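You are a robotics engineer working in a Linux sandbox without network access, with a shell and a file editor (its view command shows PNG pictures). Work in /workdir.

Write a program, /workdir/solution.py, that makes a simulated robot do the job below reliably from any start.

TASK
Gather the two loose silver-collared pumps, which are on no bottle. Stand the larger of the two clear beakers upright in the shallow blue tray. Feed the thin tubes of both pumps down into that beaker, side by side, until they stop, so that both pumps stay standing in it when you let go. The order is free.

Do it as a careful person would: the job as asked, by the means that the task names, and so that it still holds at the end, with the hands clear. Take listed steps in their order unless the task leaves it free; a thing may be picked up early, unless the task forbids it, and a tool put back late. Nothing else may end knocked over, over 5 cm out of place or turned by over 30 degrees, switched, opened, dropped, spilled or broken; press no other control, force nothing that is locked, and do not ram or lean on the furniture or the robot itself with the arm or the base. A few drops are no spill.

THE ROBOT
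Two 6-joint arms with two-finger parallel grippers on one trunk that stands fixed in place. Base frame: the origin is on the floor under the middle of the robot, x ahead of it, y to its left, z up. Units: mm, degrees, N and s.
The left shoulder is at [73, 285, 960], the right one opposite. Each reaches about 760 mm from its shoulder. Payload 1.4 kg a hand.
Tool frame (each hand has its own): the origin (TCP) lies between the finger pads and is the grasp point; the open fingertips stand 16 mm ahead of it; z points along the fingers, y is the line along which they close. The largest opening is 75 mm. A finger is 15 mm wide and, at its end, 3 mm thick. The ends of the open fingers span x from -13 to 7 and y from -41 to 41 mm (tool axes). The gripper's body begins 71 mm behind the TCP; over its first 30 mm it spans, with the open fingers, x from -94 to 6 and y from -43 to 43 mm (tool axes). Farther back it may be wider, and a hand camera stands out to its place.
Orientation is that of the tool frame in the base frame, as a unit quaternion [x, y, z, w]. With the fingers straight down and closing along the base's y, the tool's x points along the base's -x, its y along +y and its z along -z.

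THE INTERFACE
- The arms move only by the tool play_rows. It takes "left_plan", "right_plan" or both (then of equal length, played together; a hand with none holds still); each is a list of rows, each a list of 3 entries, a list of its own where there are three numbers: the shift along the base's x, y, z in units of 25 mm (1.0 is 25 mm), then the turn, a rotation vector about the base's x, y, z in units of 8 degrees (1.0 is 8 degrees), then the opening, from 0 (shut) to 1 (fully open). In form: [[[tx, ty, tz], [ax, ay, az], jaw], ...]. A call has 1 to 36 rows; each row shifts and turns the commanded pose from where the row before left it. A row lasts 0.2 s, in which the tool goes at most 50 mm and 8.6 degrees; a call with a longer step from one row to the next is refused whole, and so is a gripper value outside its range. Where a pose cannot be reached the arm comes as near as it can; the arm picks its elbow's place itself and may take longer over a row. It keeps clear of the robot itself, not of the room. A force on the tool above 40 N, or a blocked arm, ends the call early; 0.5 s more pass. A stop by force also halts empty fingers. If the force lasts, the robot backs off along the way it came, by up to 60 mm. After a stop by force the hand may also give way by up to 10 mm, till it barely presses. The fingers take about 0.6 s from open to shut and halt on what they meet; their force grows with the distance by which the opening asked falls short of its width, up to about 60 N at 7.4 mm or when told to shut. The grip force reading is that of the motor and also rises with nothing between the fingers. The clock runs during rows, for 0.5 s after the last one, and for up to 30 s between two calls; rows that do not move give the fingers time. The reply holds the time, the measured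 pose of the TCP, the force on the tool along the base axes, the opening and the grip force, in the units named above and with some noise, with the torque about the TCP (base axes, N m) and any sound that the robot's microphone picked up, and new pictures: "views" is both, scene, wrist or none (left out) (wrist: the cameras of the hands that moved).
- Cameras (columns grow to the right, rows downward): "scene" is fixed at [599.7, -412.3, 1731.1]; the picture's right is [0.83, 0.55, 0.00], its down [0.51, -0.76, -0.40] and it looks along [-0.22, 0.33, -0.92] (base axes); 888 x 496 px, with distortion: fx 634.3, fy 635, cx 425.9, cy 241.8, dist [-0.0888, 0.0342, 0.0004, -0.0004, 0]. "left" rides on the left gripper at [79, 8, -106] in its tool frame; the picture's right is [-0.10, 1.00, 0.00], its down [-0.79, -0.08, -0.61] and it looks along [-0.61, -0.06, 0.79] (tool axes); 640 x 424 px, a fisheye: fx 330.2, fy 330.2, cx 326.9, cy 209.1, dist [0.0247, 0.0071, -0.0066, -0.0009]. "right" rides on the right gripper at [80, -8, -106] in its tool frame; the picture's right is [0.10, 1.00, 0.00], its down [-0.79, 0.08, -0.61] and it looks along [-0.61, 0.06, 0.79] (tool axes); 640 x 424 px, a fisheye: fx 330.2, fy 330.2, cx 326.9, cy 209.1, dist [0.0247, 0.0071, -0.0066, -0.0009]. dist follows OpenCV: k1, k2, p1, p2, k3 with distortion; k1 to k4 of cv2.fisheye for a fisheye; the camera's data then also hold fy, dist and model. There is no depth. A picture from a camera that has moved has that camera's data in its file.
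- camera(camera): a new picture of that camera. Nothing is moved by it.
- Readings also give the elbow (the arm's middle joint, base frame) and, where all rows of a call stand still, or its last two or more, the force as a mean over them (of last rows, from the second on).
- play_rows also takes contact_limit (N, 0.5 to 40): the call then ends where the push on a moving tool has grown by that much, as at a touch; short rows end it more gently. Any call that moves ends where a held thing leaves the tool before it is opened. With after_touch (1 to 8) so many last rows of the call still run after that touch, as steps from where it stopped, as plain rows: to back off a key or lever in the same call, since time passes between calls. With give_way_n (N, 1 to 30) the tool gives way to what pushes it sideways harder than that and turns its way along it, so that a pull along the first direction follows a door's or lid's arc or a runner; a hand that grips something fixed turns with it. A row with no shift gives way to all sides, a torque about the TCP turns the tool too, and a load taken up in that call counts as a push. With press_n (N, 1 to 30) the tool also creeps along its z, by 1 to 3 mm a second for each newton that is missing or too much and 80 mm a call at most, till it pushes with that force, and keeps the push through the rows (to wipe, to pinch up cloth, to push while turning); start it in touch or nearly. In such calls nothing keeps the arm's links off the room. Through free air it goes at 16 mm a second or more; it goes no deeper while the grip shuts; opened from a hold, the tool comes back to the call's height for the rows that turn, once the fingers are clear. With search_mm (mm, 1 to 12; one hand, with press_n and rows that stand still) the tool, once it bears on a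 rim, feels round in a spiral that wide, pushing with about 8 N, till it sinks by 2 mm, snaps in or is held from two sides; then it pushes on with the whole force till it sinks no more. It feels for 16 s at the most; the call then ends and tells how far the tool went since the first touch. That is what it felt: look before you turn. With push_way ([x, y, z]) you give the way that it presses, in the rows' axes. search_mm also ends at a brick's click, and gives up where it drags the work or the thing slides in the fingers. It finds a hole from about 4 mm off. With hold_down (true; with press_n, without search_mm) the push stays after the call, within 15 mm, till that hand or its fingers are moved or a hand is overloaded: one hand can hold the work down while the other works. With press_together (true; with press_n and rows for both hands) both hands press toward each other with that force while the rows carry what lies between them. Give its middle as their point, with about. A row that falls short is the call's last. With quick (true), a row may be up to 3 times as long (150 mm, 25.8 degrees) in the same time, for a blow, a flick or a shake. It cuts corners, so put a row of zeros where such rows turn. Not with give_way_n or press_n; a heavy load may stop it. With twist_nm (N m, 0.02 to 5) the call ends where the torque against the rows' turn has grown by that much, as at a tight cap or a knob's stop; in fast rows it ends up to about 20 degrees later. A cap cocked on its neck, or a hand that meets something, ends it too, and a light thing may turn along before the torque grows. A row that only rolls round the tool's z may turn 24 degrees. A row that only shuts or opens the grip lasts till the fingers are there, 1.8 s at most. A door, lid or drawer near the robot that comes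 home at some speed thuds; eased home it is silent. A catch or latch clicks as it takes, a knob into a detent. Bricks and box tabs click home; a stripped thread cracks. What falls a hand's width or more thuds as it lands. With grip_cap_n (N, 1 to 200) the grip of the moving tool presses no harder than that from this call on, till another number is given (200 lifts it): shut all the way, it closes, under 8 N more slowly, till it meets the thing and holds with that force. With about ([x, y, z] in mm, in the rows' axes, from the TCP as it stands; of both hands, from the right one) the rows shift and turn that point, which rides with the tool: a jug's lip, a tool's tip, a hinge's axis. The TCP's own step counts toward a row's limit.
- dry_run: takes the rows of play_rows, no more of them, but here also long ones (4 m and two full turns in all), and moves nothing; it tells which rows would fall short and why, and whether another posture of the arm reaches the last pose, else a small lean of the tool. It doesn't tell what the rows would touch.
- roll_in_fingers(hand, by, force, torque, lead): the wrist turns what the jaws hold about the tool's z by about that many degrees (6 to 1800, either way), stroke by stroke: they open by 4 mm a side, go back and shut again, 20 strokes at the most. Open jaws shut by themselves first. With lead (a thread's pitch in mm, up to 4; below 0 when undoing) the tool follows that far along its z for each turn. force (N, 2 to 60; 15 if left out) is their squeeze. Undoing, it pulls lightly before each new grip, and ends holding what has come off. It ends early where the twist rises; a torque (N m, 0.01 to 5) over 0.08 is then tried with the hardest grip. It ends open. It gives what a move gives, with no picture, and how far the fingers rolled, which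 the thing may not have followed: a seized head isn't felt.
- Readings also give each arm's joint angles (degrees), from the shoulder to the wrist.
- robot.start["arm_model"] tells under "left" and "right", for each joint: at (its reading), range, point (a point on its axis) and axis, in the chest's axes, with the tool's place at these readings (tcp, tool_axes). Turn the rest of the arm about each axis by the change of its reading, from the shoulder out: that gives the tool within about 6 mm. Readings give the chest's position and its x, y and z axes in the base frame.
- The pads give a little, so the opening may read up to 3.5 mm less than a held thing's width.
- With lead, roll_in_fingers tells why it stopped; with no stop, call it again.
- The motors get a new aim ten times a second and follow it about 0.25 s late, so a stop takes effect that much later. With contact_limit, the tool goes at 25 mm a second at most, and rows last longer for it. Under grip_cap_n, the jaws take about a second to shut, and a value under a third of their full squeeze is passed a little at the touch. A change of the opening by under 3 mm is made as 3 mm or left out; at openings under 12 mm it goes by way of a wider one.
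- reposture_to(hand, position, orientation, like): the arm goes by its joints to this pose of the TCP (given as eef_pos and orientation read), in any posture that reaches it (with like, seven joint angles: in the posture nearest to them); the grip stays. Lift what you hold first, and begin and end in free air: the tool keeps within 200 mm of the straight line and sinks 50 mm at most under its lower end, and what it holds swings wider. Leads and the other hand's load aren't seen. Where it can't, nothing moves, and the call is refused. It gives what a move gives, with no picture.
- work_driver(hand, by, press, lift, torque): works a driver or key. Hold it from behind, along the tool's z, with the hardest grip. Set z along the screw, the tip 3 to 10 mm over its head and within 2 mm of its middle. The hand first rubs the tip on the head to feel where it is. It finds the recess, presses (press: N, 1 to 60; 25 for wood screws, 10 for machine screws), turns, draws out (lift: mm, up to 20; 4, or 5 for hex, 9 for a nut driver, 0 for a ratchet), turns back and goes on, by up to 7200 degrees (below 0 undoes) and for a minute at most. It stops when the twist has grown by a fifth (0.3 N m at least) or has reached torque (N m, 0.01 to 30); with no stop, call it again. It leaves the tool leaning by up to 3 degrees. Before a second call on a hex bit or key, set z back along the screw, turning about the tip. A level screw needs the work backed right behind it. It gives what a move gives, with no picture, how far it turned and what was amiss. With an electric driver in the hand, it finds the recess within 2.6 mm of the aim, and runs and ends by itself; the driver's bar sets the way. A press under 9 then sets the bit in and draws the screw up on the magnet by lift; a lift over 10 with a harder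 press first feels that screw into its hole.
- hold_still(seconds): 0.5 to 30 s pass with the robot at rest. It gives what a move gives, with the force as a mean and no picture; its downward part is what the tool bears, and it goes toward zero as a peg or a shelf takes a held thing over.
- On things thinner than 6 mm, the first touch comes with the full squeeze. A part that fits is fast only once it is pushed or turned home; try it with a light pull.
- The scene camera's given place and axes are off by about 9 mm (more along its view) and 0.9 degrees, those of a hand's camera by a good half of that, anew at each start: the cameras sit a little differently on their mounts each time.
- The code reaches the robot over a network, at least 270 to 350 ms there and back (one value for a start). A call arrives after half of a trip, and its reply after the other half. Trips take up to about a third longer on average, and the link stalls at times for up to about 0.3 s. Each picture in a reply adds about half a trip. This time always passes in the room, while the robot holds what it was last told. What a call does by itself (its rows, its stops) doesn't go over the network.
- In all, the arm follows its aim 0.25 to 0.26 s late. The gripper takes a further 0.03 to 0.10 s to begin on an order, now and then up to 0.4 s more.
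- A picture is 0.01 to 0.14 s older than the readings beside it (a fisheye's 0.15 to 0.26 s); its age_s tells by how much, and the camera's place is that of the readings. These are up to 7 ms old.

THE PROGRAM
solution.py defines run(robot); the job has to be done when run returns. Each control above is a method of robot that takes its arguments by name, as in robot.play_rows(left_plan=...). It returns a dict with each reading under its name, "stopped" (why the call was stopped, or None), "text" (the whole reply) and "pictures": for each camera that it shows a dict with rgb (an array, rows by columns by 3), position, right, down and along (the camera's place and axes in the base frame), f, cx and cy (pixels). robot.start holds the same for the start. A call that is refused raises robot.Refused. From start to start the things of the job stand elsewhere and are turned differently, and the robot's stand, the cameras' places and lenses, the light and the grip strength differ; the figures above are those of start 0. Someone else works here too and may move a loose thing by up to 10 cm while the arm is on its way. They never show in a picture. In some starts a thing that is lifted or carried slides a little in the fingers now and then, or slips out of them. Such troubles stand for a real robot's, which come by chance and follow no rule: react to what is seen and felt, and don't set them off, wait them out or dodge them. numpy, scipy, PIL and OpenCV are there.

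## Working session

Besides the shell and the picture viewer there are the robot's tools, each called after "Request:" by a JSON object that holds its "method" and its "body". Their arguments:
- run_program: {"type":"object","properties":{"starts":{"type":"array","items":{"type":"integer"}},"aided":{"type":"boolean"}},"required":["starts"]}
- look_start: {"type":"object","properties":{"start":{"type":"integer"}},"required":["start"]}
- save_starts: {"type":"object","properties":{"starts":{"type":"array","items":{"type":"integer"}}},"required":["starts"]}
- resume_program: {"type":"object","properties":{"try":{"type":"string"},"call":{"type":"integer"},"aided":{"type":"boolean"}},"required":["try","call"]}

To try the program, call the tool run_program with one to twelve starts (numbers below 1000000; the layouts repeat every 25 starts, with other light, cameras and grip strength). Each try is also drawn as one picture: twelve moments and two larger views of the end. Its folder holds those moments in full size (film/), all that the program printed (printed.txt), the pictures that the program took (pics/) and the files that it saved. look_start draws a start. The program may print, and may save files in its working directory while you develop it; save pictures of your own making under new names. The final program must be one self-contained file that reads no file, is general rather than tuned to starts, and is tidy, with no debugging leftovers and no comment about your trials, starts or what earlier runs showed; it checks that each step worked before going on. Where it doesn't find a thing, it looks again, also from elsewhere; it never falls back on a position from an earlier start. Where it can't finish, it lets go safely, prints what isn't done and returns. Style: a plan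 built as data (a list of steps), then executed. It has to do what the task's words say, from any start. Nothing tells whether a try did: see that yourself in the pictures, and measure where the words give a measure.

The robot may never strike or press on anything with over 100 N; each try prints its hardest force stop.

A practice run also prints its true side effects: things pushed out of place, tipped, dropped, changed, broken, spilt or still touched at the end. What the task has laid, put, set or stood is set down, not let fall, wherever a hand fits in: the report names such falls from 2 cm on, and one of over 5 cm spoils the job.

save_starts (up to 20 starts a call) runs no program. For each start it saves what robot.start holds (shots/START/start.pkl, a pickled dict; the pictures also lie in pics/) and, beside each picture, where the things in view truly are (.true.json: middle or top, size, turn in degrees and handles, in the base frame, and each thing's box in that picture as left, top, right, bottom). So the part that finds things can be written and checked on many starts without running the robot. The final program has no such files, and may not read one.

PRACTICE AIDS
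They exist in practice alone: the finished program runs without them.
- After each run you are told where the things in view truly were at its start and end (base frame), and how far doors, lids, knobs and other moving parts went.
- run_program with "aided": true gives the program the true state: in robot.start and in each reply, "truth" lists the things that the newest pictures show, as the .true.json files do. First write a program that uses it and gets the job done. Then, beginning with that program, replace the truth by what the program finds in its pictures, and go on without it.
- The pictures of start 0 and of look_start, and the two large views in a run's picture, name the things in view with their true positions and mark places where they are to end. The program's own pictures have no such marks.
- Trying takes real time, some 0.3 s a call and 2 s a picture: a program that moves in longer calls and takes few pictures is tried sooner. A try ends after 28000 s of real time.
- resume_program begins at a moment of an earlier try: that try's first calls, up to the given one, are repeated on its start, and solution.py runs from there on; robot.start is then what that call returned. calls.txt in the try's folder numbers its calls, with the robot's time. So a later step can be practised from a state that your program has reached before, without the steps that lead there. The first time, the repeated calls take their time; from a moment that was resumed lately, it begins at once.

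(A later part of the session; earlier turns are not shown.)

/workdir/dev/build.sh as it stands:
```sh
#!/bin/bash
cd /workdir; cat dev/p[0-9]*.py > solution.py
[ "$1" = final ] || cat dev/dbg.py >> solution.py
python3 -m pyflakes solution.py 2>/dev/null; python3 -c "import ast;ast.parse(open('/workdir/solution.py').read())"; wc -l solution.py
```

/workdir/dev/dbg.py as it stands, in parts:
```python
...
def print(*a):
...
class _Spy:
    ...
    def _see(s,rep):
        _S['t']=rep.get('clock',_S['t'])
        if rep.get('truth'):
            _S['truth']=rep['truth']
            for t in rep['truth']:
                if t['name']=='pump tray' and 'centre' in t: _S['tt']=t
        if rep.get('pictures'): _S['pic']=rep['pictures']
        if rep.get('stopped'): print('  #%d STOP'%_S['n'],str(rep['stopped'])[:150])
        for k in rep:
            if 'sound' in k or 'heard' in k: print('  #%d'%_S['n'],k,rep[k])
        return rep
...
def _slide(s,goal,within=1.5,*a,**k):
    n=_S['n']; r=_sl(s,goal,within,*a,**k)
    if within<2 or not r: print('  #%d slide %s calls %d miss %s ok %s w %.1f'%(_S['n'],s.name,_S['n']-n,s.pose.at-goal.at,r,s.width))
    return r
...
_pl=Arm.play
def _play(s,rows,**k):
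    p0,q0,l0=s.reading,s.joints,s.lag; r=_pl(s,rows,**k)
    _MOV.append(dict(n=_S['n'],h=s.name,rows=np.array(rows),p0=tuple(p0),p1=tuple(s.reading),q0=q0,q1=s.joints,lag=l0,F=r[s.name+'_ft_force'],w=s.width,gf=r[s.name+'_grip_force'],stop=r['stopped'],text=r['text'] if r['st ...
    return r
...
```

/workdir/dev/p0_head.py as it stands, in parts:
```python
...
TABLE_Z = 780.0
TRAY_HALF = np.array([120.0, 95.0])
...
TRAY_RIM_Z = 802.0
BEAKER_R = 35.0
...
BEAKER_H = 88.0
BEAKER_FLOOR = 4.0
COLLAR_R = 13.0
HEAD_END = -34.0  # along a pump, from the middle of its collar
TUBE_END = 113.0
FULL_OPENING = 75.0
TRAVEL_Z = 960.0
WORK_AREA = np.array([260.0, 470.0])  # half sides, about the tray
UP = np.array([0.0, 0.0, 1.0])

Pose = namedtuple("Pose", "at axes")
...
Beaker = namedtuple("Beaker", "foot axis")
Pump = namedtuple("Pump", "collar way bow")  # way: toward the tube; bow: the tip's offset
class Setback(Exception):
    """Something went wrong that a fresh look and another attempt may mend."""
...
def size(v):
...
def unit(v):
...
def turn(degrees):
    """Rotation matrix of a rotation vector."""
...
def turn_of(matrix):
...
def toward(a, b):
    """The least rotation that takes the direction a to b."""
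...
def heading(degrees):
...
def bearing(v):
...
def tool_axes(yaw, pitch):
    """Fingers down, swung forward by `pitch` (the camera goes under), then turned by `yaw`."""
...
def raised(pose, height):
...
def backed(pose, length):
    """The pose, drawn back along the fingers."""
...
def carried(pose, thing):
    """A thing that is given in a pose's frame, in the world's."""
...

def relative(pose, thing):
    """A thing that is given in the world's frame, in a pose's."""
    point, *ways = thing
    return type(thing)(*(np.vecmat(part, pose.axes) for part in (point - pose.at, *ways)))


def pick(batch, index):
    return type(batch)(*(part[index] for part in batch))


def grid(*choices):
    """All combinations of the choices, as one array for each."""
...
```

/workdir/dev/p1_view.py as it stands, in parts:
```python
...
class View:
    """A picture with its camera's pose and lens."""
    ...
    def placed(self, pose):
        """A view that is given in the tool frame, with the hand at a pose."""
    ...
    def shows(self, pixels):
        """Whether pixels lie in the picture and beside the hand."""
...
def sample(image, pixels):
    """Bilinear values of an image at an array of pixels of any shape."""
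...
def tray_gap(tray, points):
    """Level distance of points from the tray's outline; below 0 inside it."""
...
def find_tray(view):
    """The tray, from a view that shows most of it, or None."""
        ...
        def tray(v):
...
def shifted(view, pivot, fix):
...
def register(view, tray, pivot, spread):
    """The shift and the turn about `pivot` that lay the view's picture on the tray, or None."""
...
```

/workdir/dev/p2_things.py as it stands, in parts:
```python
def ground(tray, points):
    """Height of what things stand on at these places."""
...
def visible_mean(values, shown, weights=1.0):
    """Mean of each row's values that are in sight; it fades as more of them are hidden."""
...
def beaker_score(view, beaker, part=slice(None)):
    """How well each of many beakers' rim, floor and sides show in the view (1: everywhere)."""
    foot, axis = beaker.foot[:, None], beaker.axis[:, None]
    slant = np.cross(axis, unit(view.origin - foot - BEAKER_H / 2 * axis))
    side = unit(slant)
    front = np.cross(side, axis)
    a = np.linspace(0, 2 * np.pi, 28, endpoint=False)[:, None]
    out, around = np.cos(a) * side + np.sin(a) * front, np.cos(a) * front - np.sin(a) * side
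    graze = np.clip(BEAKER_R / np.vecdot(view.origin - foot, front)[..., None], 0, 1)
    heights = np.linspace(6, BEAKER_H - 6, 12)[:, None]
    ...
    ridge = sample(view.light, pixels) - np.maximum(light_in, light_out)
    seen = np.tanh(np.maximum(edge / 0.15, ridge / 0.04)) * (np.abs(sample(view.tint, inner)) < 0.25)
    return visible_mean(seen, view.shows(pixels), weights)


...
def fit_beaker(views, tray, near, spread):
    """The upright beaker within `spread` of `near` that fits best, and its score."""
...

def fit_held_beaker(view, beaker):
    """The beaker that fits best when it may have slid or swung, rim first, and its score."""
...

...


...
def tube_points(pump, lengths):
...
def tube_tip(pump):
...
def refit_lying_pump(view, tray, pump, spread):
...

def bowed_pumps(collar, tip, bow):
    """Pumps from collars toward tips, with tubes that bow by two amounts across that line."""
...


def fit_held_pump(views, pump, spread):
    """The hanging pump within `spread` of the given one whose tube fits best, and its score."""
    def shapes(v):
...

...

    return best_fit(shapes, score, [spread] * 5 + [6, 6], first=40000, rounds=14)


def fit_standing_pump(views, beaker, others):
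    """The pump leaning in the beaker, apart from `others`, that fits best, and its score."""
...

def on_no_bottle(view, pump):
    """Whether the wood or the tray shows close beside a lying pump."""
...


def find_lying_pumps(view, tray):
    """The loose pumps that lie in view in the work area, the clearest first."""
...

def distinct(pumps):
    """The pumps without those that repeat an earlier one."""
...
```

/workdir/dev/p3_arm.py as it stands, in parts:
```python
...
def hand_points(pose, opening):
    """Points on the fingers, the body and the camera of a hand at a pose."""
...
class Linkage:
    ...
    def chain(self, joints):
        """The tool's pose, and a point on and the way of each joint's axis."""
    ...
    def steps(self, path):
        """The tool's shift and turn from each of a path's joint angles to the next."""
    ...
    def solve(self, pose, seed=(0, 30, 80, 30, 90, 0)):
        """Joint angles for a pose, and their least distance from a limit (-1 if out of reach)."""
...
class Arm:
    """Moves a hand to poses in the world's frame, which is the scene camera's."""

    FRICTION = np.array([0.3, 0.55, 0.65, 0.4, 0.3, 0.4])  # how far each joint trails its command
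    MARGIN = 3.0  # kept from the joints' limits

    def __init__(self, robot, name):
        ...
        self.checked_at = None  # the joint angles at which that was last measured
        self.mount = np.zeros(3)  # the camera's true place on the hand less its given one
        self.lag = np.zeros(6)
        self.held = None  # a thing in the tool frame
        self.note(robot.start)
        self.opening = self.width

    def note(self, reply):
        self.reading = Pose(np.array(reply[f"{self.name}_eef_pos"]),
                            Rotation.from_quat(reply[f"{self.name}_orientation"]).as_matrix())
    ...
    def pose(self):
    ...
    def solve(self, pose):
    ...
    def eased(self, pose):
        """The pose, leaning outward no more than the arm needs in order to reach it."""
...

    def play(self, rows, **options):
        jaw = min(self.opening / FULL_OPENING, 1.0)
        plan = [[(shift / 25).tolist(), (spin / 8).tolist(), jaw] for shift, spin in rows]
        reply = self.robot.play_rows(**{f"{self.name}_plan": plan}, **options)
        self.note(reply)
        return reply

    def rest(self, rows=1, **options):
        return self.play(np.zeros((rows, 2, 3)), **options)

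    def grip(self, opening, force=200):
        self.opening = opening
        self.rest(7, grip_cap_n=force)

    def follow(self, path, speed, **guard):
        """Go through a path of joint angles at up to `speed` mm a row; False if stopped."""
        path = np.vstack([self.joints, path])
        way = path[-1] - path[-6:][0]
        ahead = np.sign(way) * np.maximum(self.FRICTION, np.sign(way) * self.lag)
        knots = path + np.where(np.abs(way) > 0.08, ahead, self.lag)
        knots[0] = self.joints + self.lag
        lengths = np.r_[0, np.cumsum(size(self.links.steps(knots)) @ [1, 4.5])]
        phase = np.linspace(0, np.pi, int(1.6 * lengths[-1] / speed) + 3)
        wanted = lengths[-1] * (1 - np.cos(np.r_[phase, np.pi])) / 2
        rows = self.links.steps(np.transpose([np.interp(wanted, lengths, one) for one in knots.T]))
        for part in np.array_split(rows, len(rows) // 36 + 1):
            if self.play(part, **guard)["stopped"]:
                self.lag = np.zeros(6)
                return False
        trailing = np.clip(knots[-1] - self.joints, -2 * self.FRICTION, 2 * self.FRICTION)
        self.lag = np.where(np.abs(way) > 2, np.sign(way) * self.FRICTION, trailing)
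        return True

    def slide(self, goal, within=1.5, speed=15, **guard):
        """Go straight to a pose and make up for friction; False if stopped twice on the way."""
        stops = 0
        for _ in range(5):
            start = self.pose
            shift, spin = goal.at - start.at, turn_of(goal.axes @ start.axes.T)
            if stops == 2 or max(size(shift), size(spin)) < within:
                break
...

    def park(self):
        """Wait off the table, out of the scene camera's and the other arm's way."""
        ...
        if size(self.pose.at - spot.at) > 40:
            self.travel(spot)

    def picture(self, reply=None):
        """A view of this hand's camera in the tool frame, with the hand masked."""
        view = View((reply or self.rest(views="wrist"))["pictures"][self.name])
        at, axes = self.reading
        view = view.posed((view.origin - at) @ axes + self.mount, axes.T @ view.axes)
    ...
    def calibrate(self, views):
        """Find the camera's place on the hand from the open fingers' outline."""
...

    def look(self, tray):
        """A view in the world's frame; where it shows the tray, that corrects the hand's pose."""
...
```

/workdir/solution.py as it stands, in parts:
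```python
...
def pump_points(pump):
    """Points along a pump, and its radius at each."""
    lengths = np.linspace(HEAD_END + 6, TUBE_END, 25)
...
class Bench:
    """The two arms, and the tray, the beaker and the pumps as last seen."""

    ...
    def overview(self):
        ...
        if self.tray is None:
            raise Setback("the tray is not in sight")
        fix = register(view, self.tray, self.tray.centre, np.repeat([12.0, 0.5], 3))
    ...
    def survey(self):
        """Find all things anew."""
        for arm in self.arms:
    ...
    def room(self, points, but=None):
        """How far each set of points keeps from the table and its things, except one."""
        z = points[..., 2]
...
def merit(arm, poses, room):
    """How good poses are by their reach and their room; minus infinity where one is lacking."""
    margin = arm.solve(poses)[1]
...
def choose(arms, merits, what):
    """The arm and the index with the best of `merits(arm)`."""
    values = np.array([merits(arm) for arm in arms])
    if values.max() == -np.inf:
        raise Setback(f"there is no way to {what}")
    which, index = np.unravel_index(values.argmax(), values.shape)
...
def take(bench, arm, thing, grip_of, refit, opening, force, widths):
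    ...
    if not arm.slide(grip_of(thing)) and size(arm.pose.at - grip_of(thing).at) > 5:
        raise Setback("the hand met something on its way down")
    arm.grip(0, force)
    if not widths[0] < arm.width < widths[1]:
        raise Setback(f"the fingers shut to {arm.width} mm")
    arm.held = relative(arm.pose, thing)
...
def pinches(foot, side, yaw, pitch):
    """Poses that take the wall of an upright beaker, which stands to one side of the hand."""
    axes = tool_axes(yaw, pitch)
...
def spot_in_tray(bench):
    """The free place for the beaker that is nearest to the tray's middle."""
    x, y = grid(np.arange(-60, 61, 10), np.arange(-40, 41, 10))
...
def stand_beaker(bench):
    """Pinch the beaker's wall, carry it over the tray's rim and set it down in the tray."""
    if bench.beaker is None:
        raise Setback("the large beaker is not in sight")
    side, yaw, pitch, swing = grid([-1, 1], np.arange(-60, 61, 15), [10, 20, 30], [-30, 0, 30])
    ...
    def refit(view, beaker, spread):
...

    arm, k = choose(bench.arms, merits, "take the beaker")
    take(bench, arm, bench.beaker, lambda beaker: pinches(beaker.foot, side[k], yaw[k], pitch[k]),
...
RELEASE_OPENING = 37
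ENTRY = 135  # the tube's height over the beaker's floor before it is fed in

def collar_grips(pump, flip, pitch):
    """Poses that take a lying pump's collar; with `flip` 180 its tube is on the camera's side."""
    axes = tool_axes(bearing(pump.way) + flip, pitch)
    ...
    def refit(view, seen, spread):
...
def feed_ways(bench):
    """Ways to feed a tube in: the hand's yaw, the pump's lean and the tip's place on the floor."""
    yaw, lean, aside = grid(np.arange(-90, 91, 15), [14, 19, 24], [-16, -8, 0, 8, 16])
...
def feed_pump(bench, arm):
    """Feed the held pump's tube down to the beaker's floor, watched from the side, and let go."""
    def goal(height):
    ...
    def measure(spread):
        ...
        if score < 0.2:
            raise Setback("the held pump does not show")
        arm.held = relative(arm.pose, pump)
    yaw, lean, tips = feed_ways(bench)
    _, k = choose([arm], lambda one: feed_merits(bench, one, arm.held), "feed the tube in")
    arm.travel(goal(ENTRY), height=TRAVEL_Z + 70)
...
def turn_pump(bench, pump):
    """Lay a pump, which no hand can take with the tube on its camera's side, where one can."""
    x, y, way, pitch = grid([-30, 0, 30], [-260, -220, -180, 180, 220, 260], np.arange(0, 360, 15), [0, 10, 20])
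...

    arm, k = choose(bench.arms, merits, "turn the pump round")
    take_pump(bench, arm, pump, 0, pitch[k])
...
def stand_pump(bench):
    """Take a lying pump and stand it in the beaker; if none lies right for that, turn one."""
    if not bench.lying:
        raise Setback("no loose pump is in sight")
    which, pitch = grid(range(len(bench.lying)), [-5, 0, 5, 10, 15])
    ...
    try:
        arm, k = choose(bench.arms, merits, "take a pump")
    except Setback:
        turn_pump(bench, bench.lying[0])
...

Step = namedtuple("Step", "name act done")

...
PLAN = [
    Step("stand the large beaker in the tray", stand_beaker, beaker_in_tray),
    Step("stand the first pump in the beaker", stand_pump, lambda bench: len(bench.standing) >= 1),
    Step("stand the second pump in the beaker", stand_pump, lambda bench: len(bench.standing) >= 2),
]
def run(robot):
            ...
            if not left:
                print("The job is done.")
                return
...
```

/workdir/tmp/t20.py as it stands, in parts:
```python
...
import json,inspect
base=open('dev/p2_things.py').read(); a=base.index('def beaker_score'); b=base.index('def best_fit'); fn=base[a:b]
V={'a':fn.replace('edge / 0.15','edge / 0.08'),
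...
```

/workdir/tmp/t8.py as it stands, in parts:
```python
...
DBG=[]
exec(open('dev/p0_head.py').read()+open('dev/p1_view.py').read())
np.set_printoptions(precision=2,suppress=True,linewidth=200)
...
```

```bash
cd /workdir; python3 - <<'E'
p='dev/p2_things.py'; s=open(p).read()
s=s.replace('''    seen = np.tanh(np.maximum(edge / 0.15, ridge / 0.04)) * (np.abs(sample(view.tint, inner)) < 0.25)
    return visible_mean(seen, view.shows(pixels), weights)
''','''    milky = ((np.abs(sample(view.tint, inner)) < 0.25)
             & (np.abs(light_in - np.median(light_in, axis=1, keepdims=True)) < 0.4))
    return visible_mean(np.tanh(np.maximum(edge / 0.1, ridge / 0.04)) * milky, view.shows(pixels), weights)
''')
s=s.replace('''def fit_held_beaker(view, beaker):''','''def find_beaker(view, tray):
    """The large beaker, upright in the tray or else in the work area, or None."""
    for spread in (TRAY_HALF - BEAKER_R, WORK_AREA):
        beaker, score = fit_beaker([view], tray, tray.centre, spread)
        if score > 0.55:
            return beaker
    return None


def fit_held_beaker(view, beaker):''')
s=s.replace('''def on_no_bottle(''','''def find_standing_pumps(views, beaker):
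    pumps = []
    while len(pumps) < 2:
        pump, score = fit_standing_pump(views, beaker, pumps)
        if score < 0.45:
            break
        pumps.append(pump)
    return pumps


def on_no_bottle(''')
s=s.replace('''def fit_held_pump(views, pump, spread):
    """The hanging pump within `spread` of the given one whose tube fits best, and its score."""''','''def fit_held_pump(views, pump, spread):
    """The hanging pump near the given one whose tube fits best, and its score."""''')
s=s.replace("[spread] * 5 + [6, 6], first=40000","[spread] * 3 + [1.4 * spread] * 2 + [6, 6], first=40000")
open(p,'w').write(s)

p='dev/p0_head.py'; s=open(p).read()
s=s.replace('''def pick(batch, index):''','''def placing(held, thing, axes):
    """The pose, turned least from `axes`, that brings a held thing's place and axis to a thing's."""
    axes = toward(axes @ held[1], thing[1]) @ axes
    return Pose(thing[0] - axes @ held[0], axes)


def pick(batch, index):''')
s=s.replace('''def relative(pose, thing):''','''def relative(pose, thing):''')
open(p,'w').write(s)

p='dev/p3_arm.py'; s=open(p).read()
s=s.replace("FRICTION = np.array([0.3, 0.55, 0.65, 0.4, 0.3, 0.4])","FRICTION = np.array([0.1, 0.4, 0.2, 0.1, 0.1, 0.15])")
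s=s.replace('''        self.held = None  # a thing in the tool frame
''','''        self.held = None  # a thing in the tool frame
        self.source = None  # that thing and the hand's axes when it was taken
''')
a=s.index('    def play(self'); b=s.index('    def park(self')
s=s[:a]+'''    def play(self, rows, **options):
        jaw = min(self.opening / FULL_OPENING, 1.0)
        plan = [[(shift / 25).tolist(), (spin / 8).tolist(), jaw] for shift, spin in rows]
        reply = self.robot.play_rows(**{f"{self.name}_plan": plan}, **options)
        self.note(reply)
        if self.held and self.width < SHUT:
            self.held = None
            raise Setback(f"the {self.name} hand has lost what it held")
        return reply

    def rest(self, rows=1, **options):
        return self.play(np.zeros((rows, 2, 3)), **options)

    def grip(self, opening, force=200):
        self.opening = opening
        self.rest(7, grip_cap_n=force)

    def follow(self, path, speed):
        """Go through a path of joint angles at up to `speed` mm a row, leading by the friction."""
        path = np.vstack([self.joints, path])
        way = path[-1] - path[-6:][0]
        sense = np.sign(way)
        lead = sense * np.maximum(self.FRICTION, sense * self.lag * (np.abs(way) < 1))
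        knots = path + np.where(np.abs(way) > 0.08, lead, self.lag)
        knots[0] = self.joints + self.lag
        lengths = np.r_[0, np.cumsum(size(self.links.steps(knots)) @ [1, 4.5])]
        phase = np.linspace(0, np.pi, int(1.6 * lengths[-1] / speed) + 3)
        wanted = lengths[-1] * (1 - np.cos(np.r_[phase, np.pi])) / 2
        rows = self.links.steps(np.transpose([np.interp(wanted, lengths, one) for one in knots.T]))
        self.lag = np.zeros(6)
        for part in np.array_split(rows, len(rows) // 36 + 1):
            stop = self.play(part)["stopped"]
            if stop:
                raise Setback(f"the {self.name} arm was stopped: {stop}")
        self.lag = knots[-1] - self.joints if lengths[-1] < 130 else sense * self.FRICTION

    def slide(self, goal, within=1.5, speed=15, tries=4):
        """Go straight to a pose, and again while the hand falls short of it."""
        for _ in range(tries):
            start = self.pose
            shift, spin = goal.at - start.at, turn_of(goal.axes @ start.axes.T)
            if max(size(shift), size(spin)) < within:
                break
            parts = np.linspace(0, 1, int(size(shift) / 10 + size(spin) / 3) + 2)[1:, None]
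            path, margin = self.solve(Pose(start.at + parts * shift, turn(parts * spin) @ start.axes))
            if margin[-1] < 0:
                raise Setback(f"the {self.name} arm does not reach {goal.at.round()}")
            self.follow(path, speed)

    def travel(self, goal, height=TRAVEL_Z):
        """Rise to `height`, swing over to a pose without sagging, and come down on it."""
        def over(pose):
            return self.eased(raised(pose, max(height - pose.at[2], 0)))

        self.slide(over(self.pose), within=20, speed=25)
        path = np.linspace(self.joints, self.solve(over(goal))[0], 30)
        swing = self.links.chain(path)[0]
        sag = np.linspace(*swing.at[[0, -1], 2], len(path)) - swing.at[:, 2]
        self.follow(self.links.solve(raised(swing, sag), path)[0][1:], 28 if self.held else 36)
        self.slide(self.eased(goal), within=12, speed=25)

'''+s[b:]
a=s.index('    def look(self')
s=s[:a]+'''    def look(self, tray, needs_tray=False):
        """A view in the world's frame; where it shows the tray, that corrects the hand's pose."""
        own = self.picture()
        moved = 40 if self.checked_at is None else np.abs(self.joints - self.checked_at).max()
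        spread = np.repeat([25.0, 4.0], 3) * min(0.12 + moved / 45, 1)
        fix = register(own.placed(self.pose), tray, self.pose.at, spread) if tray else None
        if fix is not None:
            self.error = Pose(self.error.at + fix[:3], turn(fix[3:]) @ self.error.axes)
            self.checked_at = self.joints
        elif needs_tray:
            self.checked_at = None
            raise Setback("the tray is not where it was")
        return own.placed(self.pose)

'''
open(p,'w').write(s)
p='dev/p0_head.py'; s=open(p).read()
s=s.replace("FULL_OPENING = 75.0\n","FULL_OPENING = 75.0\nSHUT = 2.0  # an opening under this holds nothing\n")
s=s.replace("TRAVEL_Z = 960.0\n","TRAVEL_Z = 960.0\nHANGING_Z = 1040.0  # for travel with a pump whose tube hangs down\n")
open(p,'w').write(s)
E
cat > dev/p4_job.py <<'E'

# ---------------------------------------------------------------- what is known of the table

def pump_points(pump):
    """Points along a pump, and its radius at each."""
    lengths = np.linspace(HEAD_END + 6, TUBE_END, 25)
    return tube_points(pump, lengths), np.interp(lengths, [-24, -10, 10, 12, 22], [9, 13, 13, 5, 2])


class Bench:
    """The two arms, and the tray, the beaker and the pumps as last seen."""

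    def __init__(self, robot):
        self.robot = robot
        self.arms = [Arm(robot, name) for name in ("left", "right")]
        self.tray = self.beaker = None
        self.lying, self.standing = [], []

    def other(self, arm):
        return next(one for one in self.arms if one is not arm)

    def park(self):
        for arm in sorted(self.arms, key=lambda arm: arm.pose.at[2]):
            arm.park()

    def outlooks(self):
        """The scene camera's view and then, for as long as more are asked for, the hands' views."""
        view = View(self.robot.camera(camera="scene")["pictures"]["scene"])
        self.tray = find_tray(view)
        if self.tray:
            fix = register(view, self.tray, self.tray.centre, np.repeat([12.0, 0.5], 3))
            yield view if fix is None else shifted(view, self.tray.centre, fix)
        for arm in self.arms:
            arm.opening = FULL_OPENING
            for y, yaw in ((0, 0), (200, 0), (260, -40)):
                arm.travel(Pose(np.array([440.0, y * arm.side, 1040.0]), tool_axes(yaw * arm.side, -10)))
                view = arm.look(self.tray)
                self.tray = self.tray or find_tray(view)
                if self.tray:
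                    yield view
            arm.park()

    def watch(self, arm):
        """Views of the beaker from a hand at two places; they also place the beaker anew."""
        yaw = -arm.side * np.arange(25, 96, 10.0)
        poses = Pose(self.beaker.foot + 260 * UP - 195 * heading(yaw), tool_axes(yaw, 28 + 0 * yaw))
        other = hand_points(self.other(arm).pose, FULL_OPENING)
        apart = size(hand_points(poses, FULL_OPENING)[:, :, None] - other).min(axis=(1, 2))
        fit = np.flatnonzero((arm.solve(poses)[1] > Arm.MARGIN) & (apart > 55))
        if len(fit) < 2:
            raise Setback(f"the {arm.name} hand finds no place to watch from")
        arm.opening = FULL_OPENING
        views = []
        for k in sorted(fit[[0, -1]], key=lambda k: size(poses.at[k] - arm.pose.at)):
            arm.travel(pick(poses, k))
            views.append(arm.look(self.tray, needs_tray=self.beaker_in_tray()))
        self.beaker = refit_beaker(views, self.tray, self.beaker, 25)
        return views

    def beaker_in_tray(self):
        return self.beaker is not None and tray_gap(self.tray, self.beaker.foot) < -BEAKER_R

    def survey(self):
        """Find all things anew."""
        self.park()
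        self.beaker, self.lying, self.standing = None, [], []
        for view in self.outlooks():
            if self.beaker is None:
                self.beaker = find_beaker(view, self.tray)
                if self.beaker_in_tray():
                    arm = max(self.arms, key=lambda arm: arm.pose.at[0] + arm.side * self.beaker.foot[1] / 4)
                    self.standing = find_standing_pumps(self.watch(arm), self.beaker)
                    arm.park()
            lying = [pump for pump in find_lying_pumps(view, self.tray)
                     if not any(hides(view, other, pump) for other in self.standing)]
            self.lying = distinct(self.lying + lying)[:2 - len(self.standing)]
            if self.beaker and len(self.lying + self.standing) == 2:
                break
        self.park()
        if self.tray is None:
            raise Setback("the tray is not in sight")

    def room(self, points, but=None):
        """How far each set of points keeps from the table and its things, except one."""
        z = points[..., 2]
        rim = np.maximum(np.abs(tray_gap(self.tray, points) + 3) - 3, 0)
        gaps = [z - ground(self.tray, points) + 12, np.hypot(rim, np.maximum(z - TRAY_RIM_Z, 0))]
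        if self.beaker and self.beaker is not but:
            wall = size((points - self.beaker.foot)[..., :2]) - BEAKER_R
            gaps.append(np.hypot(np.maximum(wall, 0), np.maximum(z - self.beaker.foot[2] - BEAKER_H, 0)))
        for pump in self.lying + self.standing:
            if pump is not but:
                gaps += [size(points - point) - radius for point, radius in zip(*pump_points(pump))]
        return np.min([gap.min(axis=-1) for gap in gaps], axis=0)


# ---------------------------------------------------------------- taking and setting down

Grip = namedtuple("Grip", "opening force widths release")
WALL = Grip(opening=40, force=15, widths=(SHUT, 12), release=30)
COLLAR = Grip(opening=48, force=20, widths=(21, 31), release=37)
CARRY = 45  # how high things are carried over the table


def merit(arm, poses, room):
    """How good poses are by their reach and their room; minus infinity where one is lacking."""
    margin = arm.solve(poses)[1]
    return np.where((margin > Arm.MARGIN) & (room > 0.5),
                    0.5 * np.minimum(margin, 16) + np.minimum(room, 12), -np.inf)


def choose(arms, merits, what):
    """The arm and the index with the best of `merits(arm)`."""
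    values = np.array([merits(arm) for arm in arms])
    if values.max() == -np.inf:
        raise Setback(f"there is no way to {what}")
    which, index = np.unravel_index(values.argmax(), values.shape)
    return arms[which], index


def take(bench, arm, thing, pose_for, refit, grip):
    """Come down on a thing in stages, looking at each, then grip it and lift it."""
    arm.opening = grip.opening
    arm.travel(backed(pose_for(thing), 110))
    thing = refit([arm.look(bench.tray)], bench.tray, thing, 20)
    arm.slide(raised(pose_for(thing), 35), within=4)
    thing = refit([arm.look(bench.tray)], bench.tray, thing, 8)
    arm.slide(raised(pose_for(thing), 15), within=4)
    arm.slide(pose_for(thing), within=2.5, tries=2)
    thing = refit([arm.look(bench.tray)], bench.tray, thing, 6)
    arm.slide(pose_for(thing), within=2, tries=2)
    if size(arm.pose.at - pose_for(thing).at) > 7:
        raise Setback("the hand met something on its way down")
    arm.grip(0, grip.force)
    if not grip.widths[0] < arm.width < grip.widths[1]:
        raise Setback(f"the fingers shut to {arm.width} mm")
    arm.held, arm.source = relative(arm.pose, thing), (thing, arm.pose.axes)
    arm.slide(raised(arm.pose, CARRY), within=5, speed=12)


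def check_load(bench, arm, needs_tray=False):
    """Look where the hand is, and whether a beaker has slid in its fingers."""
    view = arm.look(bench.tray, needs_tray)
    if isinstance(arm.held, Beaker):
        beaker, score = fit_held_beaker(view, carried(arm.pose, arm.held))
        if score > 0.5:
            arm.held = relative(arm.pose, beaker)


def set_down(bench, arm, thing, axes):
    """Carry the held thing level to where it is to be, lower it till it bears and let go."""
    def goal(height):
        return raised(placing(arm.held, thing, axes), height)

    hanging = isinstance(arm.held, Pump) and carried(arm.pose, arm.held).way[2] < -0.5
    arm.travel(goal(CARRY), HANGING_Z if hanging else goal(CARRY).at[2])
    for height in (12, -1):
        check_load(bench, arm, needs_tray=tray_gap(bench.tray, thing[0]) < 0)
        arm.slide(goal(height), within=2.5, tries=2)
    let_go(arm)
    arm.slide(raised(arm.pose, 50), within=15, speed=12)


def let_go(arm):
    grip = WALL if isinstance(arm.held, Beaker) else COLLAR
    arm.held = None
    arm.grip(grip.release)


# ---------------------------------------------------------------- moving the beaker

def pinches(foot, side, yaw, pitch):
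    """Poses that take the wall of an upright beaker, which stands to one side of the hand."""
    axes = tool_axes(yaw, pitch)
    wall = foot + (BEAKER_H - 10) * UP - np.asarray(side)[..., None] * (BEAKER_R - 1) * axes[..., 1]
    return Pose(wall - axes @ [-3, 0, 4], axes)


def spot_in_tray(bench):
    """The free place for the beaker that is nearest to the tray's middle."""
    x, y = grid(np.arange(-60, 61, 10), np.arange(-40, 41, 10))
    feet = bench.tray.centre + np.c_[x, y, 0 * x] @ turn(UP * bench.tray.yaw).T
    rings = feet[:, None] + BEAKER_R * heading(np.arange(0, 360, 20)) + 13 * UP
    return feet[np.argmax(np.minimum(bench.room(rings, but=bench.beaker), 20) - 0.02 * np.hypot(x, y))]


def stand_beaker(bench):
    """Pinch the beaker's wall, carry it over the tray's rim and set it down in the tray."""
    if bench.beaker is None:
        raise Setback("the large beaker is not in sight")
    side, yaw, pitch, swing = grid([-1, 1], np.arange(-60, 61, 15), [10, 20, 30], [-30, 0, 30])
    spot = spot_in_tray(bench)

    def merits(arm):
        ends = [pinches(bench.beaker.foot, side, yaw, pitch), pinches(spot, side, yaw + swing, pitch)]
        rooms = [bench.room(hand_points(end, WALL.opening), but=bench.beaker) for end in ends]
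        each = [merit(arm, raised(end, up), room) for end, room in zip(ends, rooms) for up in (0, CARRY)]
        aside = np.abs(bearing(bench.tray.centre - bench.beaker.foot) / 3 - yaw)
        away = size(bench.beaker.foot - arm.links.points[0])
        return np.min(each, axis=0) - 0.05 * pitch - 0.02 * (np.abs(swing) + aside + away)

    arm, k = choose(bench.arms, merits, "take the beaker")
    take(bench, arm, bench.beaker, lambda beaker: pinches(beaker.foot, side[k], yaw[k], pitch[k]),
         refit_beaker, WALL)
    check_load(bench, arm)
    arm.slide(raised(placing(arm.held, *arm.source), CARRY), within=5)
    set_down(bench, arm, Beaker(spot, UP), tool_axes(yaw[k] + swing[k], pitch[k]))


# ---------------------------------------------------------------- moving the pumps

ENTRY = 135  # the tube's height over the beaker's floor before it is fed in


def collar_grips(pump, flip, pitch):
    """Poses that take a lying pump's collar; with `flip` 180 its tube is on the camera's side."""
    axes = tool_axes(bearing(pump.way) + flip, pitch)
    return Pose(pump.collar - axes @ [0, 0, 6.5], axes)


def grip_merits(bench, arm, pump, flip, pitch, but):
    poses = collar_grips(pump, flip, pitch)
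    room = bench.room(hand_points(poses, COLLAR.opening), but=but)
    return merit(arm, poses, room) - 0.15 * np.abs(pitch)


def take_pump(bench, arm, pump, flip, pitch):
    take(bench, arm, pump, lambda seen: collar_grips(seen, flip, pitch), refit_pump, COLLAR)
    bench.lying = [one for one in bench.lying if one is not pump]


def feed_ways():
    """Ways to feed a tube in: the hand's yaw, the pump's lean and the tip's place on the floor."""
    yaw, lean, aside = grid(np.arange(-90, 91, 15), [14, 19, 24], [-14, -7, 0, 7, 14])
    tips = aside[:, None] * heading(yaw + 90) - np.sqrt(21 ** 2 - aside[:, None] ** 2) * heading(yaw)
    return yaw, lean, tips + BEAKER_FLOOR * UP


def feed_poses(held, beaker, yaw, lean, tip, height):
    """Poses that hold a pump, leaning away from the hand, with its tip at a height in the beaker."""
    axes = tool_axes(yaw, 90 - lean)
    inward = 18 * min(height / BEAKER_H, 1) * heading(yaw)
    return placing((tube_tip(held), unit(tube_tip(held) - held.collar)),
                   (beaker.foot + tip + height * UP + inward, axes[..., 0]), axes)


def feed_merits(bench, arm, held):
    yaw, lean, tips = feed_ways()
    each = []
    for height in (0, 25, ENTRY):
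        poses = feed_poses(held, bench.beaker, yaw, lean, tips, height)
        room = bench.room(hand_points(poses, COLLAR.release), but=bench.beaker)
        points, radii = pump_points(carried(poses, held))
        for pump in bench.standing:
            for point, radius in zip(*pump_points(pump)):
                room = np.minimum(room, (size(points - point) - radii - radius).min(axis=-1) + 4)
        each.append(merit(arm, poses, room))
    off_centre = np.abs(np.vecdot(tips, heading(yaw + 90)))
    return np.min(each, axis=0) + 0.15 * lean - 0.15 * off_centre - 0.03 * np.abs(yaw + 45 * arm.side)


def feed_pump(bench, arm):
    """Feed the held pump's tube down to the beaker's floor, watched from the side, and let go."""
    def goal(height):
        return feed_poses(arm.held, bench.beaker, yaw[k], lean[k], tips[k], height)

    def measure(spread):
        """How far the tube's tip is from where it was thought to be, in the beaker."""
        before = goal(0).at
        views = bench.watch(bench.other(arm))
        arm.rest()
        pump, score = fit_held_pump(views, carried(arm.pose, arm.held), spread)
        if score < 0.3:
            raise Setback("the held pump does not show")
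        arm.held = relative(arm.pose, pump)
        return size(goal(0).at - before)

    yaw, lean, tips = feed_ways()
    _, k = choose([arm], lambda one: feed_merits(bench, one, arm.held), "feed the tube in")
    arm.travel(goal(ENTRY + 15), HANGING_Z)
    measure(24)
    arm.slide(goal(ENTRY - 20), within=3)
    arm.slide(goal(35), within=3)
    measure(14)
    for _ in range(3):
        arm.slide(goal(0), within=2, tries=2)
        if measure(12) < 4:
            break
    arm.slide(goal(-1), tries=1)
    let_go(arm)
    arm.slide(backed(arm.pose, 70), within=15, speed=12)


def turn_pump(bench, pump):
    """Lay a pump, which no hand can take with the tube on its camera's side, where one can."""
    x, y, way, pitch = grid([-30, 0, 30], [-260, -220, -180, 180, 220, 260], np.arange(0, 360, 15), [0, 10, 20])
    collars = np.c_[bench.tray.centre[:2] + np.c_[x, y], np.full_like(x, TABLE_Z + COLLAR_R)]
    laid = Pump(collars, heading(way), 0 * collars)
    points, radii = pump_points(laid)
    on_table = (np.abs(points[..., 0] - bench.tray.centre[0]) < 90).all(axis=1)
    free = np.minimum(bench.room(points, but=pump), 25)
    later = np.max([grip_merits(bench, arm, laid, 180, np.full_like(x, 5), pump) for arm in bench.arms], axis=0)

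    def merits(arm):
        here = Pump(*(np.tile(part, (len(x), 1)) for part in pump))
        both = [grip_merits(bench, arm, one, 0, pitch, pump) for one in (here, laid)]
        value = np.min([*both, later], axis=0) + free - 0.01 * size(collars - pump.collar)
        return np.where(on_table & (free > 18), value, -np.inf)

    arm, k = choose(bench.arms, merits, "turn the pump round")
    take_pump(bench, arm, pump, 0, pitch[k])
    set_down(bench, arm, pick(laid, k), collar_grips(pick(laid, k), 0, pitch[k]).axes)


def stand_pump(bench):
    """Take a lying pump and stand it in the beaker; if none lies right for that, turn one."""
    if not bench.lying:
        raise Setback("no loose pump is in sight")
    which, pitch = grid(range(len(bench.lying)), [-5, 0, 5, 10, 15])
    pumps = [bench.lying[int(n)] for n in which]

    def merits(arm):
        values = []
        for pump, angle in zip(pumps, pitch):
            value = grip_merits(bench, arm, pump, 180, angle, pump)
            if value > -np.inf:
                value += feed_merits(bench, arm, relative(collar_grips(pump, 180, angle), pump)).max()
            values.append(value)
        return values

    try:
        arm, k = choose(bench.arms, merits, "take a pump")
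    except Setback:
        turn_pump(bench, bench.lying[0])
    else:
        take_pump(bench, arm, pumps[k], 180, pitch[k])
        feed_pump(bench, arm)


# ---------------------------------------------------------------- the plan

Step = namedtuple("Step", "name act done")
PLAN = [
    Step("stand the large beaker in the tray", stand_beaker, Bench.beaker_in_tray),
    Step("stand the first pump in the beaker", stand_pump, lambda bench: len(bench.standing) >= 1),
    Step("stand the second pump in the beaker", stand_pump, lambda bench: len(bench.standing) >= 2),
]
ATTEMPTS = 14


def free_hands(bench):
    """Put back what a hand holds, open both hands and park them."""
    for arm in sorted(bench.arms, key=lambda arm: arm.held is not None):
        if arm.held:
            set_down(bench, arm, *arm.source)
        elif arm.opening < WALL.release:
            arm.grip(arm.width + 12)
        arm.park()


def run(robot):
    bench = Bench(robot)
    undone = PLAN
    for attempts_left in range(ATTEMPTS, -1, -1):
        try:
            free_hands(bench)
            bench.survey()
            undone = [step for step in PLAN if not step.done(bench)]
            if not undone or not attempts_left:
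                break
            undone[0].act(bench)
        except (Setback, robot.Refused) as setback:
            print("Setback:", setback)
    print("Not done: " + "; ".join(step.name for step in undone) if undone else "The job is done.")
E
python3 - <<'E'
p='/workdir/dev/p2_things.py'; s=open(p).read()
s=s.replace('''def find_beaker(view, tray):''','''def refit_beaker(views, tray, beaker, spread):
    beaker, score = fit_beaker(views, tray, beaker.foot, [spread, spread])
    if score < 0.4:
        raise Setback("the beaker is not where it was")
    return beaker


def find_beaker(view, tray):''')
s=s.replace('''def bowed_pumps(''','''def refit_pump(views, tray, pump, spread):
    pump, score = refit_lying_pump(views[0], tray, pump, spread)
    if score < 0.4:
        raise Setback("the pump is not where it was")
    return pump


def bowed_pumps(''')
s=s.replace('''def distinct(pumps):''','''def hides(view, pump, other):
    """Whether two pumps' collars lie on one line of sight."""
    return size(np.cross(unit(other.collar - view.origin), pump.collar - view.origin)) < 25


def distinct(pumps):''')
open(p,'w').write(s)
p='/workdir/dev/p3_arm.py'; s=open(p).read()
s=s.replace('''        self.mount = np.zeros(3)  # the camera's true place on the hand less its given one
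''','''        self.mount = np.zeros(3)  # the camera's true place on the hand less its given one
''')
s=s.replace('''        self.opening = self.width

''','''        self.opening = self.width
        self.first_view = self.picture(robot.start)  # kept until the camera's place is found

''',1)
s=s.replace('''            self.travel(spot)

''','''            self.travel(spot)
        if self.first_view:
            self.calibrate([self.first_view, self.picture()])
            self.first_view = None

''',1)
open(p,'w').write(s)
p='/workdir/dev/dbg.py'; s=open(p).read()
s=s.replace("if within<2 or not r: print('  #%d slide %s calls %d miss %s ok %s w %.1f'%(_S['n'],s.name,_S['n']-n,s.pose.at-goal.at,r,s.width))","if within<2.6: print('  #%d slide %s calls %d miss %s w %.1f'%(_S['n'],s.name,_S['n']-n,s.pose.at-goal.at,s.width))")
s=s.replace("p0,q0,l0=s.reading,s.joints,s.lag; r=_pl(s,rows,**k)","p0,q0,l0=s.reading,s.joints,s.lag; r=_pl(s,rows,**k)")
open(p,'w').write(s)
E
dev/build.sh; python3 tmp/t16.py b runs/006_start0 runs/007_start1 runs/007_start2
```

```text
1252 solution.py
runs/006_start0
  beak 5 0.92 [0.6 1.8 0. ] ;  beak 7 0.83 [0.1 1.6 0. ] ;  beak 15 0.18 [62.  29.9  0. ] ;  beak 20 0.94 [1.4 2.1 0. ] ;  beak 22 0.87 [0.8 1.2 0. ] ;  beak 29 0.77 [0.4 1.  0. ] ;  beak 34 0.93 [1.5 1.8 0. ] ;  beak 36 0.89 [1.3 1.7 0. ] ;  beak 43 0.85 [0.4 1.3 0. ] ;  beak 48 0.94 [1.2 2.  0. ] ;  beak 50 0.87 [1.  1.4 0. ] ;  beak 57 0.82 [0.3 1.4 0. ] ;  beak 62 0.95 [1.4 1.7 0. ] ;  beak 64 0.92 [1.  1.4 0. ] ;  beak 72 0.84 [0.4 1.1 0. ] ;  beak 77 0.93 [1.1 2.1 0. ] ;  beak 79 0.89 [0.7 1.5 0. ] ;  beak 82 0.86 [0.2 1.4 0. ] ;  beak 103 0.83 [1.1 0.9 0. ] ;  beak 153 0.71 [2.5 0.  0. ] ;  held 91 0.86 [-1.7  1.8  2.6] 2/2;  held 94 0.83 [-1.5 -0.9  3.2] 2/2;  held 97 0.82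 [-0.4 -0.4  1.4] 2/3;
runs/007_start1
  beak 5 0.96 [0.2 3.  0. ] ;  beak 7 0.92 [-0.9  1.5  0. ] ;  beak 11 0.08 [87.  -5.5  0. ] ;  beak 16 0.94 [0.4 3.4 0. ] ;  beak 18 0.93 [-0.6  2.8  0. ] ;  beak 20 0.88 [-1.   2.7  0. ] ;  beak 41 0.81 [1.8 0.1 0. ] ;  beak 92 0.73 [ 2.1 -1.5  0. ] ;  beak 118 0.72 [ 2.4 -1.2  0. ] ;  beak 171 0.70 [ 0.4 -3.6  0. ] ;  held 26 0.72 [ 0.2  2.7 -1.6] 3/3;  held 28 0.82 [-2.7 -1.5  2.1] 2/2;  held 31 0.58 [ 2.3 -0.7 -1.5] 4/4;
runs/007_start2
  beak 5 0.94 [1.1 1.3 0. ] ;  beak 7 0.84 [-1.2  1.6  0. ] ;  beak 9 0.78 [-0.3  1.2  0. ] ;  beak 38 0.81 [ 0.9 -0.1  0. ] ;  beak 86 0.72 [ 1.1 -1.8  0. ] ;  beak 109 0.73 [ 1.2 -1.9  0. ] ;  beak 160 0.75 [ 0.9 -1.2  0. ] ;  held 18 0.55 [ 9.   1.7 -2. ] 4/2;  held 21 0.54 [5.8 3.3 1.3] 3/6;  held 27 0.67 [ 2.6 -0.   0.4] 3/5;
```

```bash
cd /workdir; python3 - <<'E'
p='/workdir/dev/p4_job.py'; s=open(p).read()
s=s.replace('''        elif arm.opening < WALL.release:
            arm.grip(arm.width + 12)''','''        elif arm.opening == 0:
            arm.grip(np.clip(arm.width + 12, 30, FULL_OPENING))''')
open(p,'w').write(s)
E
dev/build.sh
```

```text
1252 solution.py
```

Request:
{"method": "run_program", "body": {"starts": [3,4,5], "aided": true}}

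```text
start 3: the program ran to its end; ended at 476 s after 167 calls; force stops 0; side effects: none; picture: runs/008_start3/film.png
truly, at the start (base frame, mm): large beaker middle [584.0, -295.0, 824.0], turned 10.0 degrees; pump tray top [530.0, -40.0, 784.0], turned 0.0 degrees; spare treatment pump middle [518.0, -200.0, 793.0], turned -90.0 degrees; beaker top [584.0, -295.0, 784.0], turned 10.0 degrees; spare treatment pump middle [453.0, 110.0, 793.0], turned 90.0 degrees; first spare pump head middle [445.0, -200.0, 793.0], slid to -0.0 (shut 0.0, open 5.0); second spare pump head middle [525.0, 110.0, 793.0], slid to -0.0 (shut 0.0, open 5.0); pump tray middle [530.0, -40.0, 791.0], turned 0.0 degrees
truly, at the end (base frame, mm): large beaker middle [536.0, -41.0, 828.0], turned 10.0 degrees; pump tray top [530.0, -40.0, 784.0], turned 0.0 degrees; spare treatment pump middle [539.0, -33.0, 846.0], turned 79.0 degrees; beaker top [536.0, -41.0, 788.0], turned 10.0 degrees; spare treatment pump middle [545.0, -44.0, 845.0], turned -35.0 degrees
truly, parts that move: first spare pump head slides from 0 (shut) to 5 (open) mm: -0 at the start, -0 to -0 on the way, -0 at the end; second spare pump head slides from 0 (shut) to 5 (open) mm: -0 at the start, -0 to -0 on the way, -0 at the end; clear lotion sample bottle pump head slides from 0 (shut) to 5 (open) mm: -0 at the start, -0 to -0 on the way, -0 at the end; clear round bottle pump head slides from 0 (shut) to 5 (open) mm: -0 at the start, -0 to -0 on the way, -0 at the end; clear square bottle pump head slides from 0 (shut) to 5 (open) mm: -0 at the start, -0 to -0 on the way, -0 at the end
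The job is done.
calls 167 pics 46 clock 475.5

start 4: the program ran to its end; ended at 599 s after 197 calls; force stops 0; side effects: none; picture: runs/008_start4/film.png
truly, at the start (base frame, mm): large beaker middle [565.0, -159.0, 824.0], turned -90.0 degrees; pump tray top [460.0, 10.0, 784.0], turned 178.0 degrees; spare treatment pump middle [468.0, -150.0, 793.0], turned -90.0 degrees; beaker top [565.0, -159.0, 784.0], turned -90.0 degrees; spare treatment pump middle [403.0, 160.0, 793.0], turned 90.0 degrees; first spare pump head middle [395.0, -150.0, 793.0], slid to -0.0 (shut 0.0, open 5.0); second spare pump head middle [475.0, 160.0, 793.0], slid to -0.0 (shut 0.0, open 5.0); pump tray middle [460.0, 10.0, 791.0], turned 178.0 degrees; round bottle middle [667.0, 111.0, 799.0], turned 2.0 degrees; round bottle middle [705.0, 111.0, 799.0], turned 2.0 degrees; round bottle middle [708.0, -34.0, 799.0], turned 103.0 degrees
truly, at the end (base frame, mm): large beaker middle [467.0, 11.0, 828.0], turned -93.0 degrees; pump tray top [460.0, 10.0, 784.0], turned 178.0 degrees; spare treatment pump middle [468.0, 19.0, 846.0], turned 103.0 degrees; beaker top [467.0, 11.0, 788.0], turned -93.0 degrees; spare treatment pump middle [474.0, 6.0, 844.0], turned 18.0 degrees; first spare pump head middle [489.0, 58.0, 903.0], slid to -0.0 (shut 0.0, open 5.0); overcap middle [653.0, 435.0, 914.0], turned -78.0 degrees; clear square bottle pump head middle [653.0, 435.0, 916.0], slid to -0.0 (shut 0.0, open 5.0); short treatment pump middle [653.0, 435.0, 848.0], turned -78.0 degrees
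truly, parts that move: first spare pump head slides from 0 (shut) to 5 (open) mm: -0 at the start, -0 to -0 on the way, -0 at the end; second spare pump head slides from 0 (shut) to 5 (open) mm: -0 at the start, -0 to -0 on the way, -0 at the end; clear square bottle pump head slides from 0 (shut) to 5 (open) mm: -0 at the start, -0 to -0 on the way, -0 at the end; clear round bottle pump head slides from 0 (shut) to 5 (open) mm: -0 at the start, -0 to -0 on the way, -0 at the end; clear lotion sample bottle pump head slides from 0 (shut) to 5 (open) mm: -0 at the start, -0 to -0 on the way, -0 at the end
Setback: the beaker is not where it was
Setback: there is no way to take the beaker
The job is done.
calls 197 pics 58 clock 598.5

start 5: the program ran to its end; ended at 495 s after 171 calls; force stops 0; side effects: none; picture: runs/008_start5/film.png
truly, at the start (base frame, mm): large beaker middle [429.0, -282.0, 824.0], turned -80.0 degrees; pump tray top [451.0, -30.0, 784.0], turned 178.0 degrees; spare treatment pump middle [418.0, -200.0, 793.0], turned -90.0 degrees; beaker top [429.0, -282.0, 784.0], turned -80.0 degrees; spare treatment pump middle [353.0, 110.0, 793.0], turned 90.0 degrees; second spare pump head middle [425.0, 110.0, 793.0], slid to -0.0 (shut 0.0, open 5.0); pump tray middle [451.0, -30.0, 791.0], turned 178.0 degrees; first spare pump head middle [345.0, -200.0, 793.0], slid to -0.0 (shut 0.0, open 5.0); round bottle middle [617.0, 61.0, 799.0], turned 2.0 degrees; round bottle middle [655.0, 61.0, 799.0], turned 2.0 degrees; round bottle middle [658.0, -84.0, 799.0], turned 103.0 degrees
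truly, at the end (base frame, mm): large beaker middle [459.0, -30.0, 828.0], turned -96.0 degrees; pump tray top [451.0, -30.0, 784.0], turned 178.0 degrees; spare treatment pump middle [451.0, -17.0, 849.0], turned 68.0 degrees; beaker top [459.0, -30.0, 788.0], turned -96.0 degrees; spare treatment pump middle [464.0, -32.0, 846.0], turned -33.0 degrees; overcap middle [603.0, 385.0, 914.0], turned -78.0 degrees; clear square bottle pump head middle [603.0, 385.0, 916.0], slid to -0.0 (shut 0.0, open 5.0); short treatment pump middle [603.0, 385.0, 848.0], turned -78.0 degrees; square bottle middle [603.0, 385.0, 838.0], turned -78.0 degrees; first spare pump head middle [460.0, 25.0, 907.0], slid to -0.0 (shut 0.0, open 5.0)
truly, parts that move: second spare pump head slides from 0 (shut) to 5 (open) mm: -0 at the start, -0 to -0 on the way, -0 at the end; first spare pump head slides from 0 (shut) to 5 (open) mm: -0 at the start, -0 to -0 on the way, -0 at the end; clear square bottle pump head slides from 0 (shut) to 5 (open) mm: -0 at the start, -0 to -0 on the way, -0 at the end; clear lotion sample bottle pump head slides from 0 (shut) to 5 (open) mm: -0 at the start, -0 to -0 on the way, -0 at the end; clear round bottle pump head slides from 0 (shut) to 5 (open) mm: -0 at the start, -0 to -0 on the way, -0 at the end
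The job is done.
calls 171 pics 50 clock 494.5
```

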